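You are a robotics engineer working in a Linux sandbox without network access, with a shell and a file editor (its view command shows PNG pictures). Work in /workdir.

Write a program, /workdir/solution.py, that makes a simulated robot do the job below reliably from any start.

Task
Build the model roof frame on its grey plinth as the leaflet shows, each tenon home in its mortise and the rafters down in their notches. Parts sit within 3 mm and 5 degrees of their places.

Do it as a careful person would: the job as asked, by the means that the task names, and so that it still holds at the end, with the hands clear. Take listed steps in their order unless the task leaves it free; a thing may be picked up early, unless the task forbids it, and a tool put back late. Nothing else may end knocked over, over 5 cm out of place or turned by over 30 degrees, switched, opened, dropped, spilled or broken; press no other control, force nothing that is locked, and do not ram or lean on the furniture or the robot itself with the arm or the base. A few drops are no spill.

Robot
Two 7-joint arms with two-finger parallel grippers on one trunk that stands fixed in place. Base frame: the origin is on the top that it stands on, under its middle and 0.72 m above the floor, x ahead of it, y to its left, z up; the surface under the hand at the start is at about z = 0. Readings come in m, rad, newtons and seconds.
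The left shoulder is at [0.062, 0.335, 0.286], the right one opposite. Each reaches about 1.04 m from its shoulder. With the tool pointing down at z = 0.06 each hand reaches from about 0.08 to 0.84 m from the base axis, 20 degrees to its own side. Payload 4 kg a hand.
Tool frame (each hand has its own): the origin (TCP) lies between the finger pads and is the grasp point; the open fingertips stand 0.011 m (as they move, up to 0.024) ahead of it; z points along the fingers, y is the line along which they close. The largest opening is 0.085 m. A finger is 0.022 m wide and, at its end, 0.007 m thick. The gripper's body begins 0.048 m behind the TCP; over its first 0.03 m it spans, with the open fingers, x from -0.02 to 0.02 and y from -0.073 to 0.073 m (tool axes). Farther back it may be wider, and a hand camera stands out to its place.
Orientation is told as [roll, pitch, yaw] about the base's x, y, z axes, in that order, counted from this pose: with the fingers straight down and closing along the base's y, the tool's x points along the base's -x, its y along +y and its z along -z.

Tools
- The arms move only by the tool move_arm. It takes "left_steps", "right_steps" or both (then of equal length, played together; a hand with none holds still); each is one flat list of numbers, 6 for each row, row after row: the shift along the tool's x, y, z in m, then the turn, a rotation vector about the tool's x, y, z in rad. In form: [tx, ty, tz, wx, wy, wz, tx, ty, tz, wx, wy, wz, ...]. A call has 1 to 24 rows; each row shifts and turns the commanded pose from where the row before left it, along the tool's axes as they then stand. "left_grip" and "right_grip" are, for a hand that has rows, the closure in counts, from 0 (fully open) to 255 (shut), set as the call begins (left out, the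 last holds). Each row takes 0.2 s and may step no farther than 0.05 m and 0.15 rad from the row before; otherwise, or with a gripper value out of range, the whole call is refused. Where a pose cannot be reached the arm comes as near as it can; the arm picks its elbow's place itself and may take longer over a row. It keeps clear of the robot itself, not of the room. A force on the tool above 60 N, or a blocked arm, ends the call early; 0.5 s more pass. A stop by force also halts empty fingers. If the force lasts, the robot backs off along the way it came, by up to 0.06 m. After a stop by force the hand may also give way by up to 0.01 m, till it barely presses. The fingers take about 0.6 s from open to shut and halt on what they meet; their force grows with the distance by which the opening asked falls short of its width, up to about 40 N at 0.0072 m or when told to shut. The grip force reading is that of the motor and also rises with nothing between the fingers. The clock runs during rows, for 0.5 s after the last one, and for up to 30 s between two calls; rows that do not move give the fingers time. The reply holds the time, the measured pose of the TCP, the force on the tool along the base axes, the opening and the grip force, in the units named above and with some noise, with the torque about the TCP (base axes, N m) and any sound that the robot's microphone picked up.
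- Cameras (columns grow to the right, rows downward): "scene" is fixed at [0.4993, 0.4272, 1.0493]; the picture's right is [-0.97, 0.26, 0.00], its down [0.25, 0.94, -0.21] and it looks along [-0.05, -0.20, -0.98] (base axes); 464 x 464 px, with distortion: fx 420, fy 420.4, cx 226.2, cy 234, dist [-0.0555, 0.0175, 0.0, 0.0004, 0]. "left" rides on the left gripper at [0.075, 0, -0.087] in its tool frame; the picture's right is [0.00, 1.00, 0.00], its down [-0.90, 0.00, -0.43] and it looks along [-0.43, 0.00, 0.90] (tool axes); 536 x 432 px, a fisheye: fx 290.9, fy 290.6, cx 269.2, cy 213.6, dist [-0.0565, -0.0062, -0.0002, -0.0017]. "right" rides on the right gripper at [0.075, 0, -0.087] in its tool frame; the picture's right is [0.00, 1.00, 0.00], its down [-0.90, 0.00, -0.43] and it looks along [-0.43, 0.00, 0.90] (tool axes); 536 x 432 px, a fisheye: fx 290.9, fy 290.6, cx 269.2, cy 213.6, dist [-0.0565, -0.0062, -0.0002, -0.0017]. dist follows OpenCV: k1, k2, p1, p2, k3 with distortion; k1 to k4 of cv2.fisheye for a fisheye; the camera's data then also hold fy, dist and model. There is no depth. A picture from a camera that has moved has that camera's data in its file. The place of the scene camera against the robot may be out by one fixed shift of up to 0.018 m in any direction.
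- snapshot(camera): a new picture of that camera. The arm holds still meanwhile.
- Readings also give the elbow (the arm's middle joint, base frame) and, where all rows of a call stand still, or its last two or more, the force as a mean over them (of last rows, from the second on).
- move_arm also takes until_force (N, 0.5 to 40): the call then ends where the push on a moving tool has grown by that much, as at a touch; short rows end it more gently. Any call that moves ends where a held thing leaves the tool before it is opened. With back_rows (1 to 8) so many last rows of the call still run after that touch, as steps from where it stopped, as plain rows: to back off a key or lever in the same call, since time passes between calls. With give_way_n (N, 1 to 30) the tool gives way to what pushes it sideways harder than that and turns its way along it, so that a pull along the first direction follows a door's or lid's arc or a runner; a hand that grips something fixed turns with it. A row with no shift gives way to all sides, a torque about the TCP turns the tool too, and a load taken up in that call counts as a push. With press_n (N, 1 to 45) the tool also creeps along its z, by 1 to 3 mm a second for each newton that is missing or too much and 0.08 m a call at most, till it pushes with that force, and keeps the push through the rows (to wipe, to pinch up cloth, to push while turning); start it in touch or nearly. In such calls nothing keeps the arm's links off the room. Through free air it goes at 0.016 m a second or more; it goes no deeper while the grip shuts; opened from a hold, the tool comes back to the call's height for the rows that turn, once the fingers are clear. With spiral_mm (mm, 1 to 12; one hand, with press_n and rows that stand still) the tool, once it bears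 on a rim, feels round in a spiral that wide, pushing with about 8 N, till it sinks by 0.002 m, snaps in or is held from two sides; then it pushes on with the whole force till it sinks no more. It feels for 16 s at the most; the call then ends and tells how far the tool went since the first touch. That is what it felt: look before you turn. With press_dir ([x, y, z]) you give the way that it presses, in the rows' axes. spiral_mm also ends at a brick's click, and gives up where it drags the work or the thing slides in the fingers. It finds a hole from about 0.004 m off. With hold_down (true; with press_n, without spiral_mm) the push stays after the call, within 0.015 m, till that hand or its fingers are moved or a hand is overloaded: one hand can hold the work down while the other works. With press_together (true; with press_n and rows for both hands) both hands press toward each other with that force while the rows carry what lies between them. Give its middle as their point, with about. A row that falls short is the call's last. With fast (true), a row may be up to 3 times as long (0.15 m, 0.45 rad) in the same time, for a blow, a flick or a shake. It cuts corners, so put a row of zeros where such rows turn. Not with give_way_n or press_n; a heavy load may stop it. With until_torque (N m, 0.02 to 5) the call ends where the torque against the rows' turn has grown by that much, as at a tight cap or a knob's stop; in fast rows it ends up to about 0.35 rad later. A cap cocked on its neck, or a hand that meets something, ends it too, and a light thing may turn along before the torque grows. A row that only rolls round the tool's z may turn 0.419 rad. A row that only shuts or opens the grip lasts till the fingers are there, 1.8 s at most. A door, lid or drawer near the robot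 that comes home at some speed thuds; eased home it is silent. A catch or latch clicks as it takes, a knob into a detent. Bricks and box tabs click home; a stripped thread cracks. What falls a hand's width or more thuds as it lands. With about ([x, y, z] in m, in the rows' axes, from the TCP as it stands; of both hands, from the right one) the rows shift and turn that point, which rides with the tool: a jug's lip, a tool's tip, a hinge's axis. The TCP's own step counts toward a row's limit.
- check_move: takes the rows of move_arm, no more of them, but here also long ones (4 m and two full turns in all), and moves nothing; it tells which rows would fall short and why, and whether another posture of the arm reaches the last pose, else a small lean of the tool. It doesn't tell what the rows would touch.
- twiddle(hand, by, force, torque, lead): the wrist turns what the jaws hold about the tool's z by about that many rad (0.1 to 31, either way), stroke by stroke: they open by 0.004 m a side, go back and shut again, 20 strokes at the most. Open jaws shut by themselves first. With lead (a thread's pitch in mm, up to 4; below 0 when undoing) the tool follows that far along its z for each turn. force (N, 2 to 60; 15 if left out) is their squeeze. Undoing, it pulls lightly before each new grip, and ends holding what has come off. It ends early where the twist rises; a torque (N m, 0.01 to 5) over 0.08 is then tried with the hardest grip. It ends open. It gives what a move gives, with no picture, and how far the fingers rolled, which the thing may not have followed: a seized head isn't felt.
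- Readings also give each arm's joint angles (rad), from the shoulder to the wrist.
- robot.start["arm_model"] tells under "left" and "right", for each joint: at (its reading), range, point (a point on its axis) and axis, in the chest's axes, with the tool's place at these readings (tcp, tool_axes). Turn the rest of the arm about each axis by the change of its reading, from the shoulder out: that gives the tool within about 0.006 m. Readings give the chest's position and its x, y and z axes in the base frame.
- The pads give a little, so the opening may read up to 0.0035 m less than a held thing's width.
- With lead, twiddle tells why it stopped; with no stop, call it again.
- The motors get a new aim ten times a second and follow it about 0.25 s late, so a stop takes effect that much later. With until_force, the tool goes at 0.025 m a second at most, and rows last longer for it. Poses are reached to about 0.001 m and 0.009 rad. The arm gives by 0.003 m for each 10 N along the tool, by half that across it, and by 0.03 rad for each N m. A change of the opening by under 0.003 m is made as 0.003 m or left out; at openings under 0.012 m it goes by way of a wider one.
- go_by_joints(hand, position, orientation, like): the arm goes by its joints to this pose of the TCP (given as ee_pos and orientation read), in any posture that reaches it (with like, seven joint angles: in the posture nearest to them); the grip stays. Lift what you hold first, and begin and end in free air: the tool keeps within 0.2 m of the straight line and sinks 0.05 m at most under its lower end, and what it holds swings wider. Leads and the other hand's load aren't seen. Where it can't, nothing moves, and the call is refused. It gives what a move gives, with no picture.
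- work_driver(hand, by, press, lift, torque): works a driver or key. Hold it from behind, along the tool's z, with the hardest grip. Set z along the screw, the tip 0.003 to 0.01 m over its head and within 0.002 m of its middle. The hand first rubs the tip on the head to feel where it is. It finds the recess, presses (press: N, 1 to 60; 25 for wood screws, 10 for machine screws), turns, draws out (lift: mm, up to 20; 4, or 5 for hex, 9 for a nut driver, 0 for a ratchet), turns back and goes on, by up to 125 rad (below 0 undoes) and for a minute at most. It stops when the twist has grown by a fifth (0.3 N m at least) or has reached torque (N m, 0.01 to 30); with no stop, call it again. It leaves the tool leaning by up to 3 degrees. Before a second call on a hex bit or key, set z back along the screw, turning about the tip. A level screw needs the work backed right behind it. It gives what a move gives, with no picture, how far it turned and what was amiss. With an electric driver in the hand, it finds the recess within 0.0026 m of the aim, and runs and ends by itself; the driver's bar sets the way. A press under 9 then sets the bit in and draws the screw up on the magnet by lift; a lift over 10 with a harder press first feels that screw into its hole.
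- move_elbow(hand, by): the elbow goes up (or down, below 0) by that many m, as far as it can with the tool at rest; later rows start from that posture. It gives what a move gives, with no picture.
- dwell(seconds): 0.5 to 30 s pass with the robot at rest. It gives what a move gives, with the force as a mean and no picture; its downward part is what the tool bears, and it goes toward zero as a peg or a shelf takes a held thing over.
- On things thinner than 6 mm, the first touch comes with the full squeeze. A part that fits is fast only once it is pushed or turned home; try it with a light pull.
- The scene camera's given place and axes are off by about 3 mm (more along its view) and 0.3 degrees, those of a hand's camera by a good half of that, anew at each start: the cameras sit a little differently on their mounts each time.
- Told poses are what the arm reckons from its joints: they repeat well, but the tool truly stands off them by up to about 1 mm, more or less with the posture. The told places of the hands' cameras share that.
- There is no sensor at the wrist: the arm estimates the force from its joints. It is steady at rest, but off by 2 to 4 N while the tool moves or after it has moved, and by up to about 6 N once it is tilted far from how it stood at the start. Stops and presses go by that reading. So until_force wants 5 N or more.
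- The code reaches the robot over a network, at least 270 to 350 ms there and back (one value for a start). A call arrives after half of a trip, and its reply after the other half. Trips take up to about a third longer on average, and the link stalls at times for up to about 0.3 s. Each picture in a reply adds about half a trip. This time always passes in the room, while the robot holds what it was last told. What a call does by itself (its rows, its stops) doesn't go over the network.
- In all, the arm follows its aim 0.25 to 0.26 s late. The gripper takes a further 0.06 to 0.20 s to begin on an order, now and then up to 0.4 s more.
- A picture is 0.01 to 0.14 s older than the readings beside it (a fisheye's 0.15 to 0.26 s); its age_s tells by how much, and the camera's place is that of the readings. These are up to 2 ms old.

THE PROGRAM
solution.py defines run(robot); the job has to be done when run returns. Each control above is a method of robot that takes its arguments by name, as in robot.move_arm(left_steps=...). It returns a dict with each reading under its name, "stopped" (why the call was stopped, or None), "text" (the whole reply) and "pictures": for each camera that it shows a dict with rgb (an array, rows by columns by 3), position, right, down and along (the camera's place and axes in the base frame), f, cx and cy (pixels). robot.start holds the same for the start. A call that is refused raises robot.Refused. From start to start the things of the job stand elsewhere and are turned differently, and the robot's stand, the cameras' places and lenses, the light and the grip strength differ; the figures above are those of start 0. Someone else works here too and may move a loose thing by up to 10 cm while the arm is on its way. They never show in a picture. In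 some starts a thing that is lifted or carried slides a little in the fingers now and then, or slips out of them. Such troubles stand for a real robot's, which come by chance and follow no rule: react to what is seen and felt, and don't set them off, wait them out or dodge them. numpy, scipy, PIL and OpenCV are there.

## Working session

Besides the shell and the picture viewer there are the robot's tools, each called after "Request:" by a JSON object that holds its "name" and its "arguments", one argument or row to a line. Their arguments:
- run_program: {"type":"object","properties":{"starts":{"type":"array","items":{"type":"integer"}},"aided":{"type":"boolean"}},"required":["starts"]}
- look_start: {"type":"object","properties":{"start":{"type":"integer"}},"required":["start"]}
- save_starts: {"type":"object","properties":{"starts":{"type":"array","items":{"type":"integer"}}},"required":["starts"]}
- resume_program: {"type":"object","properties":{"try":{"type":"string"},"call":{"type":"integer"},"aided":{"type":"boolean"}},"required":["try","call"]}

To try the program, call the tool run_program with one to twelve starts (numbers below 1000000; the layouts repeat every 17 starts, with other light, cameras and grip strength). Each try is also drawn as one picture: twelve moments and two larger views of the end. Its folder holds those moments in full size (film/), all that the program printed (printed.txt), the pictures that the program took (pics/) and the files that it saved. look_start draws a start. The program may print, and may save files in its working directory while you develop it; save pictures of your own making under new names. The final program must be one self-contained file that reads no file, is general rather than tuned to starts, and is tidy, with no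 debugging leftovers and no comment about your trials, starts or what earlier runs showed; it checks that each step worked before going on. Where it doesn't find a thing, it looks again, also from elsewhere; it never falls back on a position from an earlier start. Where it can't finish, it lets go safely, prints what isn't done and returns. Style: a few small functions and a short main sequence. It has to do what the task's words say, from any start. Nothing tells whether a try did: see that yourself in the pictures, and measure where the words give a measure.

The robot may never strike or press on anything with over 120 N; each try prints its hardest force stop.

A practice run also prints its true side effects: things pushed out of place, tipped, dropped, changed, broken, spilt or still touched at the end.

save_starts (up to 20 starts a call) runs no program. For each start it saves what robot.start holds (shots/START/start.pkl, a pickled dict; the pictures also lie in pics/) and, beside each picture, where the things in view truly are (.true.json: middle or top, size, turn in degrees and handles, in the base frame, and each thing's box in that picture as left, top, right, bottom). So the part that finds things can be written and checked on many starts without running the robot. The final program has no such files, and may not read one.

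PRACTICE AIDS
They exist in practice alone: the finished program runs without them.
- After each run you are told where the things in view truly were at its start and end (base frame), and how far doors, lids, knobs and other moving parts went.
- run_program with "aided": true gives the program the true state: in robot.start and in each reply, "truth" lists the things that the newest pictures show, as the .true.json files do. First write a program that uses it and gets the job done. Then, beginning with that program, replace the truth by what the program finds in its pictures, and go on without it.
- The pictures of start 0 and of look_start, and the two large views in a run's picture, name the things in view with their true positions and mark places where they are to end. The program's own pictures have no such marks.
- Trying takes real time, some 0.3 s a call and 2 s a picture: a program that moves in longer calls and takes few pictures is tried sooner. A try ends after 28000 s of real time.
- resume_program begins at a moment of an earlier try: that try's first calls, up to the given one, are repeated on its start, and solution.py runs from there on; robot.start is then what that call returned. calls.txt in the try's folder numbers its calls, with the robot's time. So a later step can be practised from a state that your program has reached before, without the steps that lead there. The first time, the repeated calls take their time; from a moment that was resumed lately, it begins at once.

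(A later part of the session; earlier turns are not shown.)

```bash
cd /workdir; ls; wc -l src/*; cat mk.sh; cat devhook.py
```

```text
__pycache__
b.sh
base.py
cal0.pkl
dev.py
devhook.py
ed.py
hunt.py
keep_013.py
mk.sh
pics
pv.py
pv2.py
runs
shots
solution.py
src
src_bak14
src_bak15
start0
t1.py
t10.py
t11.py
t12.py
t13.py
t14.py
t15.py
t16.py
t17.py
t18.py
t19.py
t2.py
t20.py
t21.py
t22.py
t23.py
t24.py
t25.py
t26.py
t27.py
t28.py
t29.py
t3.py
t30.py
t31.py
t32.py
t33.py
t34.py
t35.py
t36.py
t4.py
t5.py
t6.py
t7.py
t8.py
t9.py
tab.py
tr.py
tt.py
v
vlib.py
x1.py
   66 src/a_head.py
  139 src/b_shapes.py
  180 src/c_vision.py
  106 src/d_arm.py
  345 src/e_find.py
  156 src/f_plan.py
  412 src/g_job.py
   32 src/h_main.py
 1436 total
#!/bin/bash
# mk.sh dev "troubles=1,resume=('009_start0',105),until=6,recover=1" | mk.sh final
cd /workdir
if [ "$1" = final ]; then cat src/*.py | grep -v '# dbg$' | sed 's/^     \([a-z]\)/    \1/' > solution.py
else cat src/*.py devhook.py | sed "s/^#CFG/CFG.update($2)/" > solution.py; fi
python -m py_compile solution.py && wc -l solution.py


# ---- development hooks
import pickle, time, traceback
np.set_printoptions(precision=2, suppress=True, linewidth=200)
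LOG, STATE, SAVES = [], {'n': 0}, {}
CFG = dict(drops={}, troubles=1, resume=None, until=99)
#CFG
SH = {s.name: s for s in (PLINTH, LONG, SHORT, TIE, PURLIN, RAFTER)}
class Abort(Exception): pass
def show(T): return '%s %s' % (T[:3, 3].round(1), Rotation.from_matrix(T[:3, :3]).as_euler('xyz', degrees=True).round(1))
def deg(g): return np.r_[g[:3], np.degrees(g[3:])]
def checkpoint(job, steps, step, troubles):
    pk = lambda p: p and (p.shape.name, p.T.copy(), p.held)
    SAVES[STATE['n']] = dict(aim=job.arm.aim, mount=job.arm.mount.T, white=job.arm.mount.white, mat=job.mat, mat_size=job.mat_size, plinth=pk(job.plinth), held=pk(job.held),
        built=[(steps.index(s), pk(p)) for s, p in job.built.items()], loose=[pk(p) for p in job.loose], holders=job.holders, first_hold=job.first_hold, tries=job.tries, tours=job.tours, last={k: v for k, v in STATE['last'].items() if k != 'pictures'})
    pickle.dump(dict(saves=SAVES, start=STATE['start']), open('saves.pkl', 'wb'))
    print('STEP', steps.index(step), step.shape.name, 'call', STATE['n'], 'clock', STATE['last']['clock'], 'real', round(time.time() - STATE['t']))
    STATE['drop'] = CFG['drops'].pop(steps.index(step), STATE.get('drop'))
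    if troubles >= CFG['troubles'] or steps.index(step) >= CFG['until']: raise Abort
def restore(job, steps):
    STATE['job'] = job
    if not CFG['resume']: return False
    s = STATE['saved']; un = lambda p: p and Part(SH[p[0]], p[1], p[2])
    job.arm.read(s['last']); STATE['last'] = s['last']; job.arm.aim = s['aim']; job.arm.mount.T = s['mount']; job.arm.mount.white = s['white']
    job.mat, job.mat_size, job.plinth, job.held, job.holders, job.tours = s['mat'], s['mat_size'], un(s['plinth']), un(s['held']), s['holders'], s['tours']
    job.tries = s.get("tries", 2); job.fresh = True; job.first_hold = s.get('first_hold'); job.built = {steps[i]: un(p) for i, p in s['built']}; job.loose = [un(p) for p in s['loose']]
    if CFG.get('recover'): job.recover()
    return True
class Spy:
    def __init__(s, robot): s.r, s.start, s.Refused = robot, STATE['start'], robot.Refused; STATE['last'] = robot.start
    def __getattr__(s, name):
        def call(**kw):
            job = STATE.get('job'); drop = STATE.get('drop')
            if name == 'move_arm' and drop is not None and job.held and 'left_steps' in kw:
                rows = len(kw['left_steps']) // 6
                STATE['drop'] = drop - rows
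                if drop <= rows:
                    STATE['drop'] = None; STATE['n'] += 2
                    r = s.r.move_arm(left_steps=kw['left_steps'][:6 * max(drop, 1)])
                    s.r.move_arm(left_steps=[0.] * 6, left_grip=int(255 - 3000 * r['left_width'] - 15))
                    r = dict(call(left_steps=[0.] * 12, left_grip=255)); r['stopped'] = 'emulated slip at %s' % r['left_ee_pos']
                    return r
            r = getattr(s.r, name)(**kw); STATE['n'] += 1
            if name == 'snapshot':
                job = STATE.get('job')
                world = [(p.shape.name, p.T.copy(), p.held) for p in job.parts] if job else None
                LOG.append(dict(n=STATE['n'], cam=kw['camera'], pic=dict(r['pictures'][kw['camera']]), truth=r.get('truth'), world=world, mount=job.arm.mount.T.copy() if job else None,
                                read={k: v for k, v in STATE['last'].items() if k not in ('pictures', 'truth', 'arm_model')}))
            elif 'clock' in r:
                STATE['last'] = r
                if r['stopped'] and 'as was asked' not in r['stopped'] or 'reach' in r['text'] or 'sound' in r['text'] or 'heard' in r['text']:
                    print('  !!', STATE['n'], r['clock'], [l for l in r['text'].split('\n') if not l.startswith(('left_', 'right_', 'chest', 'clock', 'left joints', 'right joints'))], np.degrees(r['left_joint angles']).round(), r['left_width'], r['left_ee_pos'])
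            return r
        return call
_run = run
def run(robot):
    import sys
    STATE['start'] = robot.start
    if CFG['resume']:
        d = pickle.load(open('/workdir/runs/%s/saves.pkl' % CFG['resume'][0], 'rb'))
        STATE['start'], STATE['saved'], STATE['n'] = d['start'], d['saves'][CFG['resume'][1]], CFG['resume'][1]
    STATE['t'] = time.time(); spy = Spy(robot); out = sys.stdout; sys.stdout = open('debug.txt', 'w', buffering=1)
    try: _run(spy)
    except Abort: print('aborted')
    except Exception: print(traceback.format_exc())
    finally:
        sys.stdout = out
        lines = open('debug.txt').readlines()
        print(''.join([l[:150].rstrip() + '\n' for l in lines[:-1] if l.startswith('Trouble')][:6] + lines[-1:])[:900], end='')
        pickle.dump(dict(log=LOG, start=STATE['start']), open('log.pkl', 'wb'))
        print('real', round(time.time() - STATE['t']), 'cpu', round(time.process_time()), 'calls', STATE['n'], 'pics', len(LOG))

def drop_all(robot):
    job = Job(robot); steps = job.steps
    if not restore(job, steps):
        park(Arm(robot, 'right')); job.recover()
    rng = np.random.default_rng(int(abs(job.arm.mount.T[0, 3]) * 1e6) + CFG.get('seed', 0))
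    for step in [s for s in steps if s not in job.built and s.shape.name[0] in CFG['kinds']]:
        STATE['drop'] = int(rng.integers(2, CFG.get('most', 16)))
        try:
            job.pick(step)
            c, choice = job.destination(step, inv(job.held.T), job.arm.opening, job.room(), [])
            job.travel(shift(0, 0, step.depth + 14) @ (choice[1] if choice else job.place_of(step)) @ inv(job.held.T))
            STATE['drop'] = 1; job.go(job.arm.aim)
        except Trouble as t: print('DROP', step.shape.name, STATE['n'], t)
        job.held = None
        job.arm.move(job.arm.within_reach(shift(0, 0, 40) @ job.arm.aim)); job.tour()
if CFG.get('kinds'): _run = drop_all
```

```bash
cd /workdir; cat src/a_head.py src/b_shapes.py src/c_vision.py
```

```text
"""Builds the model roof frame. Lengths are in mm, poses are 4x4 matrices in the base frame."""
import contextlib
import functools
import itertools

import cv2
import numpy as np
from scipy.spatial import cKDTree
from scipy.spatial.transform import Rotation

X, Y, Z = np.eye(3)
RANDOM = np.random.default_rng(0)


# ---------------------------------------------------------------- poses

def shift(x=0., y=0., z=0.):
    T = np.eye(4)
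    T[:3, 3] = x, y, z
    return T


def twist(d):
    """Pose from a shift and a rotation vector."""
    T = shift(*d[:3])
    T[:3, :3] = cv2.Rodrigues(np.array(d[3:], float))[0]
    return T


def turn(axis, degrees):
    return twist(np.r_[0, 0, 0, np.radians(degrees) * np.asarray(axis)])


def batch(rotations, shifts):
    poses = np.tile(np.eye(4), (len(shifts), 1, 1))
    poses[:, :3, :3], poses[:, :3, 3] = rotations.as_matrix(), shifts
    return poses


def inv(T):
    return np.linalg.inv(T)


def gap(A, B):
    """Shift and rotation vector that lead from pose A to pose B, in A's axes."""
    D = inv(A) @ B
    return np.r_[D[:3, 3], Rotation.from_matrix(D[:3, :3]).as_rotvec()]


def apply(T, points):
    return np.asarray(points, float) @ T[:3, :3].T + T[:3, 3]


def norm(v):
    return np.linalg.norm(v, axis=-1)


def heading(T):
    return np.degrees(np.arctan2(T[1, 0], T[0, 0]))


def spread(mm, degrees):
    """Uncertainty of a pose along and about its own axes."""
    return np.r_[np.broadcast_to(mm, 3), np.radians(np.broadcast_to(degrees, 3))]


# ---------------------------------------------------------------- shapes of the parts

MORTISE = 10.8


def box(centre, size, pitch=0.):
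    return shift(*centre) @ turn(Y, pitch), np.array(size, float) / 2


def wire(boxes, step=9.):
    """Points along the edges of the boxes."""
    points = []
    for (frame, half), axis in itertools.product(boxes, range(3)):
        ticks = [np.linspace(-h, h, 2 + int(2 * h / step) * (i == axis)) for i, h in enumerate(half)]
        points.append(apply(frame, np.stack(np.meshgrid(*ticks), -1).reshape(-1, 3)))
    return np.unique(np.vstack(points), axis=0)


def prism(outline, width):
    """Edges (start, end, normals of both faces, concave) of an anticlockwise x-z outline drawn out along y."""
    corners = [np.array([x, 0., z]) for x, z in outline]
    sides = [b - a for a, b in zip(corners, corners[1:] + corners[:1])]
    normals = [np.array([s[2], 0, -s[0]]) / norm(s) for s in sides]
    edges = []
    for i, (a, side, normal) in enumerate(zip(corners, sides, normals)):
        half = Y * width / 2
        edges += [(a + s * half, a + side + s * half, normal, s * Y, False) for s in (-1, 1)]
        edges.append((a - half, a + half, normal, normals[i - 1], side @ normals[i - 1] > 0))
    return edges


def slab(length, width, bottom, top):
    return prism([(-length / 2, bottom), (length / 2, bottom), (length / 2, top), (-length / 2, top)], width)


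def rims(centres, z, up):
    ring = np.array([(-1, -1, 0), (1, -1, 0), (1, 1, 0), (-1, 1, 0), (-1, -1, 0)]) * MORTISE / 2
    return [(a + (x, y, z), b + (x, y, z), up * Z, up * Z, False)
            for x, y in centres for a, b in zip(ring, ring[1:])]


class Shape:
    """Points along a part's edges, to be matched with pictures, and the boxes that fill it."""

    def __init__(self, name, edges, boxes):
        self.name, self.boxes = name, boxes
        self.corners = np.insert(wire(boxes, 999), 3, 1, axis=1)
        self.core = np.vstack([apply(frame, np.outer(np.linspace(-.8, .8, 2 + int(half.max() / 8)),
                                                     half * (np.arange(3) == half.argmax()))) for frame, half in boxes])
        rows = []
        for number, (a, b, n1, n2, concave) in enumerate(edges):
            length = norm(b - a)
            count = int(np.clip(length / 3, 1, 6 + length / 7))
            for s in (np.arange(count) + .5) / count:
                rows.append(np.r_[a + s * (b - a), (b - a) / length, n1, n2, concave, number, length])
        rows = np.array(rows)
        self.points, self.tangents, self.n1, self.n2 = np.split(rows[:, :12], 4, axis=1)
        self.concave, self.edge, self.length = rows[:, 12] > 0, rows[:, 13], rows[:, 14]
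        self.low, self.high = self.points.min(0), self.points.max(0)


def post_shape(name, foot, body, head):
    levels = np.cumsum([0, foot, body, head]) - (foot + body + head) / 2
    pieces = list(zip((10, 18, 10), levels, levels[1:]))
    edges = [e for w, a, b in pieces for e in slab(w, w, a, b)
             if w == 18 or not (e[0][2] == e[1][2] and e[0][2] in levels[1:3])]
    return Shape(name, edges, [box((0, 0, (a + b) / 2), (w, w, b - a)) for w, a, b in pieces])


def tie_shape():
    edges = slab(150, 18, -8, 8) + rims([(-55, 0), (0, 0), (55, 0)], 8, 1) + rims([(-55, 0), (55, 0)], -8, -1)
    return Shape('tie beam', edges, [box((0, 0, 0), (150, 18, 16))])


def purlin_shape(notch=13.2, floor=2.):
    cuts = [x + s * notch / 2 for x in NOTCHES for s in (-1, 1)]
    top = [(x, z) for i, x in enumerate(cuts) for z in ((floor, 8) if i % 2 else (8, floor))]
    edges = prism([(-128, 8), (-128, -8), (128, -8), (128, 8)] + top[::-1], 18)
    edges += rims([(-85, 0), (85, 0)], 8, 1) + rims([(-85, 0), (85, 0)], -8, -1)
    ends = np.reshape([-128] + cuts + [128], (-1, 2))
    lands = [box(((a + b) / 2, 0, 0), (b - a, 18, 16)) for a, b in ends]
    return Shape('notched beam', edges, [box((0, 0, (floor - 8) / 2), (256, 18, floor + 8))] + lands)


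def rafter_shape():
    half = [(9.8, 28.4), (9.8, 23), (56, -23.5), (65.3, -23.5), (65.3, -32.6), (84.2, -51.6), (84.2, -55.6),
            (88, -55.6), (88, -31.9)]
    outline = half + [(0, 56)] + [(-x, z) for x, z in half[::-1]]
    legs = [box((s * 41, 0, 3.4), (108, 11.7, 16.4), s * 45) for s in (-1, 1)]
    legs += [box((s * 85, 0, -42), (5.6, 11, 20)) for s in (-1, 1)]
    return Shape('rafter pair', prism(outline, 11.7), legs + [box((0, 0, 42), (19, 11.7, 19), 45)])


NOTCHES = (-112, -40, 40, 112)
SOCKETS = [(x, y) for x in (-85, 85) for y in (-55, 55)]
PLINTH = Shape('plinth', slab(256, 168, -22, 0) + rims(SOCKETS, 0, 1), [box((0, 0, -11), (256, 168, 22))])
LONG = post_shape('long post', 10, 70, 31)
SHORT = post_shape('short post', 12, 52, 12)
TIE, PURLIN, RAFTER = tie_shape(), purlin_shape(), rafter_shape()
POSTS, BEAMS = (LONG, SHORT), (TIE, PURLIN)


def fingertip(opening):
    """How far the fingertips stand ahead of the TCP; they swing back as they open."""
    return np.sqrt(57.5 ** 2 - (opening / 2 - 5.5) ** 2) - 33


def hand_boxes(opening):
    """The camera, then the gripper, in the tool's frame."""
    tip, inner = fingertip(opening), opening / 2
    boxes = [box((83, 0, -100), (40, 44, 40)), box((-42, 0, -103), (28, 40, 46)),
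             box((0, 0, -74), (40, 134 + opening / 5, 46)), box((0, 0, -200), (84, 84, 215))]
    for s in (-1, 1):
        boxes += [box((0, s * (inner + 3.8), tip - 19), (22, 7.6, 38)),
                  box((0, s * (inner + 7.3), tip - 25), (18, 14.6, 38)),
                  box((0, s * (inner + 12), tip - 50), (34, 26, 20)),
                  box((0, s * (inner + 50) / 2, tip - 69), (38, 50 - inner + opening / 2, 20))]
    return boxes


def placed(T, boxes):
    return [(T @ frame, half) for frame, half in boxes]


def hidden(points, eye, boxes):
    """Which points lie behind or inside any of the boxes, seen from the eye."""
    out = np.zeros(len(points), bool)
    for frame, half in boxes:
        start = (points - frame[:3, 3]) @ frame[:3, :3]
        ray = (eye - frame[:3, 3]) @ frame[:3, :3] - start + 1e-9
        a, b = (-half - start) / ray, (half - start) / ray
        out |= np.maximum(np.minimum(a, b).max(1), 0) < np.minimum(np.maximum(a, b).min(1), 1)
    return out


def grown(boxes, by):
    return [(frame, half + by) for frame, half in boxes]


# ---------------------------------------------------------------- fitting shapes to pictures

class Frame:
    """A pose that the pictures may adjust."""

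    def __init__(self, T):
        self.T = T


class Part(Frame):
    """A part; while it is held, its pose counts from the tool."""

    def __init__(self, shape, T, held=False):
        self.shape, self.T, self.held = shape, T, held

    def boxes(self):
        return placed(self.T, self.shape.boxes)


def camera_pose(picture):
    axes = np.array([picture['right'], picture['down'], picture['along']], float).T
    T = shift(*np.array(picture['position']) * 1000)
    T[:3, :3] = Rotation.from_matrix(axes).as_matrix()
    return T


class View(Frame):
    """A picture, with the pose of the tool that carried the camera on its mount."""

    def __init__(self, picture, tool, mount, opening=None):
        self.lens, self.told, self.T, self.mount = picture, tool, tool, mount
        self.rgb = picture['rgb'].astype(np.float32)
        self.light = self.rgb ** 2
        self.hand = [] if opening is None else hand_boxes(opening)[1:]
        self.fisheye = picture.get('model') == 'fisheye'

    def camera(self):
        return self.T @ self.mount.T

    def pose_of(self, part):
        return self.T @ part.T if part.held else part.T

    def project(self, points):
        x, y, z = np.moveaxis(apply(inv(self.camera()), points), -1, 0)
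        k = self.lens.get('dist', np.zeros(5))
        if self.fisheye:
            r = np.hypot(x, y) + 1e-9
            angle = np.minimum(np.arctan2(r, z), 1.4)
            scale = angle * np.polyval(np.r_[k[3::-1], 1], angle ** 2) / r
            u, v = x * scale, y * scale
        else:
            x, y = x / z, y / z
            r2 = x * x + y * y
            scale = np.polyval([k[4], k[1], k[0], 1], r2)
            u = x * scale + 2 * k[2] * x * y + k[3] * (r2 + 2 * x * x)
            v = y * scale + 2 * k[3] * x * y + k[2] * (r2 + 2 * y * y)
        f = self.lens['f']
        return np.stack([u * f + self.lens['cx'], v * self.lens.get('fy', f) + self.lens['cy']], -1)

    def covers(self, uv, margin=5):
        size = np.array(self.rgb.shape[1::-1])
        inside = ((uv > margin) & (uv < size - 1 - margin)).all(-1)
        return inside & (norm(uv - (self.lens['cx'], self.lens['cy'])) < 268 - margin) if self.fisheye else inside

    def sample(self, uv, image=None):
        flat = uv.reshape(len(uv), -1, 2).astype(np.float32)
        out = cv2.remap(self.rgb if image is None else image, flat[..., 0], flat[..., 1], cv2.INTER_LINEAR)
        return out.reshape(*uv.shape[:-1], -1)


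def image_lines(view, points, tangents):
    """Where edge points fall in a picture, and the directions along and across the edge there."""
    uv = view.project(points)
    along = view.project(points + .1 * tangents) - uv
    scale = norm(along)[:, None] + 1e-12
    along = along / scale
    return uv, along, along[:, ::-1] * (1, -1), scale[:, 0] * 10


def visible(view, part, others=()):
    """Indices of the part's edge points that the picture should show clearly."""
    shape, T, eye = part.shape, view.pose_of(part), view.camera()[:3, 3]
    sight = apply(inv(T), eye) - shape.points
    front1, front2 = (sight * shape.n1).sum(1) > 0, (sight * shape.n2).sum(1) > 0
    index = np.flatnonzero(np.where(shape.concave, front1 & front2, front1 | front2))
    points = apply(T, shape.points[index])
    uv, along, across, scale = image_lines(view, points, shape.tangents[index] @ T[:3, :3].T)
    cover = grown(placed(T, shape.boxes), -.15) + grown(placed(view.T, view.hand), 1.)
    for other in others:
        if other is not part:
            cover += grown(placed(view.pose_of(other), other.shape.boxes), -.15)
    end_on = abs((sight * shape.tangents).sum(1) / norm(sight))[index] > .98
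    keep = view.covers(uv) & (scale * shape.length[index] > 3) & ~end_on & ~hidden(points, eye, cover)
    index, uv, along, across = index[keep], uv[keep], along[keep], across[keep]
    if len(index) < 2:
        return index
    i, j = cKDTree(uv).query_pairs(9, output_type='ndarray').T
    apart = abs(((uv[i] - uv[j]) * across[i]).sum(1))
    crowded = (shape.edge[index[i]] != shape.edge[index[j]]) & (abs((along[i] * along[j]).sum(1)) > .97) \
        & (apart > .4) & (apart < 2.2)
    return np.delete(index, np.r_[i[crowded], j[crowded]])


def find_edges(view, uv, along, across, reach):
    """Offset (px) across each line to the best colour step nearby, and that step's strength."""
    offsets = np.arange(-np.ceil(reach) - 1.5, np.ceil(reach) + 1.6, .5)
    spots = uv[:, None, None] + offsets[:, None, None] * across[:, None, None] \
        + np.array([-1.5, -.5, .5, 1.5])[:, None] * along[:, None, None]
    profile = view.sample(spots, view.light).mean(2)
    level = np.sqrt(profile.mean((1, 2)) + 100)[:, None]
    steps = norm(profile[:, 4:] - profile[:, :-4]) / (2 * level)
    before, step, after, offsets = steps[:, :-2], steps[:, 1:-1], steps[:, 2:], offsets[3:-3]
    worth = np.sqrt(step) * (step >= before) * (step > after) * np.exp(-(offsets / reach) ** 2)
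    rows, best = np.arange(len(uv)), worth.argmax(1)
    a, b, c = before[rows, best], step[rows, best], after[rows, best]
    fraction = np.clip((c - a) / np.maximum(2 * (2 * b - a - c), 1e-6), -.5, .5)
    return offsets[best] + .5 * fraction, b * (worth[rows, best] > 0)


def edge_terms(view, part, index, reach):
    """Edge points, how their picture offsets change as they move, the offsets and their weights."""
    T = view.pose_of(part)
    points = apply(T, part.shape.points[index])
    uv, along, across, _ = image_lines(view, points, part.shape.tangents[index] @ T[:3, :3].T)
    slope = ((view.project(points[:, None] + .1 * np.eye(3)) - uv[:, None]) * across[:, None]).sum(-1) * 10
    offset, strength = find_edges(view, uv, along, across, reach)
    weight = strength ** 2 / (strength ** 2 + 20 ** 2) / (1 + (offset / (.3 * reach)) ** 2) ** 2
    return points, slope, offset, weight


def adjust(views, parts, free, others=(), reaches=(5, 4, 3, 2.5, 2, 1.5, 1.5, 1.2, 1.2)):
    """Moves the free frames ({frame: spread}) until the parts' edges lie on those in the pictures."""
    frames = list(free)
    priors = [frame.T.copy() for frame in frames]
    firmness = np.concatenate([free[frame] for frame in frames]) ** -2.
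    for step, reach in enumerate(reaches):
        if step % 4 == 0:
            seen = [(v, p, visible(v, p, [*parts, *others])) for v in views for p in parts]
        matrix = np.diag(firmness)
        pull = firmness * np.concatenate([gap(frame.T, prior) for frame, prior in zip(frames, priors)])
        for view, part, index in seen:
            if len(index) == 0:
                continue
            points, slope, offset, weight = edge_terms(view, part, index, reach)
            links = {part: (view.pose_of(part), 1), view.mount: (view.camera(), -1), view: (view.T, part.held - 1)}
            rows = np.zeros((len(index), len(frames), 6))
            for frame, (T, sign) in links.items():
                if frame in free:
                    lever = np.cross(points - T[:3, 3], slope)
                    rows[:, frames.index(frame)] = sign * np.c_[slope @ T[:3, :3], lever @ T[:3, :3]]
            rows, weight = rows.reshape(len(index), -1), weight / (.25 + .15 * reach) ** 2
            matrix += rows.T @ (rows * weight[:, None])
            pull += rows.T @ (offset * weight)
        for frame, change in zip(frames, np.linalg.solve(matrix, pull).reshape(-1, 6)):
            frame.T = frame.T @ twist(change)


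def hits(view, part, others):
    """The part's visible edge points, and how well each lies on an edge in the picture."""
    index, T = visible(view, part, others), view.pose_of(part)
    if len(index) == 0:
        return index, np.zeros(0)
    lines = image_lines(view, apply(T, part.shape.points[index]), part.shape.tangents[index] @ T[:3, :3].T)
    offset, strength = find_edges(view, *lines[:3], 1.2)
    return index, np.clip((strength - 5) / 10, 0, 1) * (abs(offset) < .8)


def support(views, parts, others=()):
    """Share of the parts' visible edge points that lie on an edge in the pictures, and their number."""
    values = np.concatenate([hits(view, part, others)[1] for view in views for part in parts])
    return values.sum() / max(len(values), 1), len(values)


def held_hits(view, part, others):
    """Hits and number of a held part's edge points: the few that show a slide in the fingers, and the others."""
    index, values = hits(view, part, others)
    crosswise = abs(part.shape.tangents[index] @ part.T[1, :3]) > .9
    return np.array([(values[kind].sum(), kind.sum()) for kind in (crosswise, ~crosswise)]).T
```

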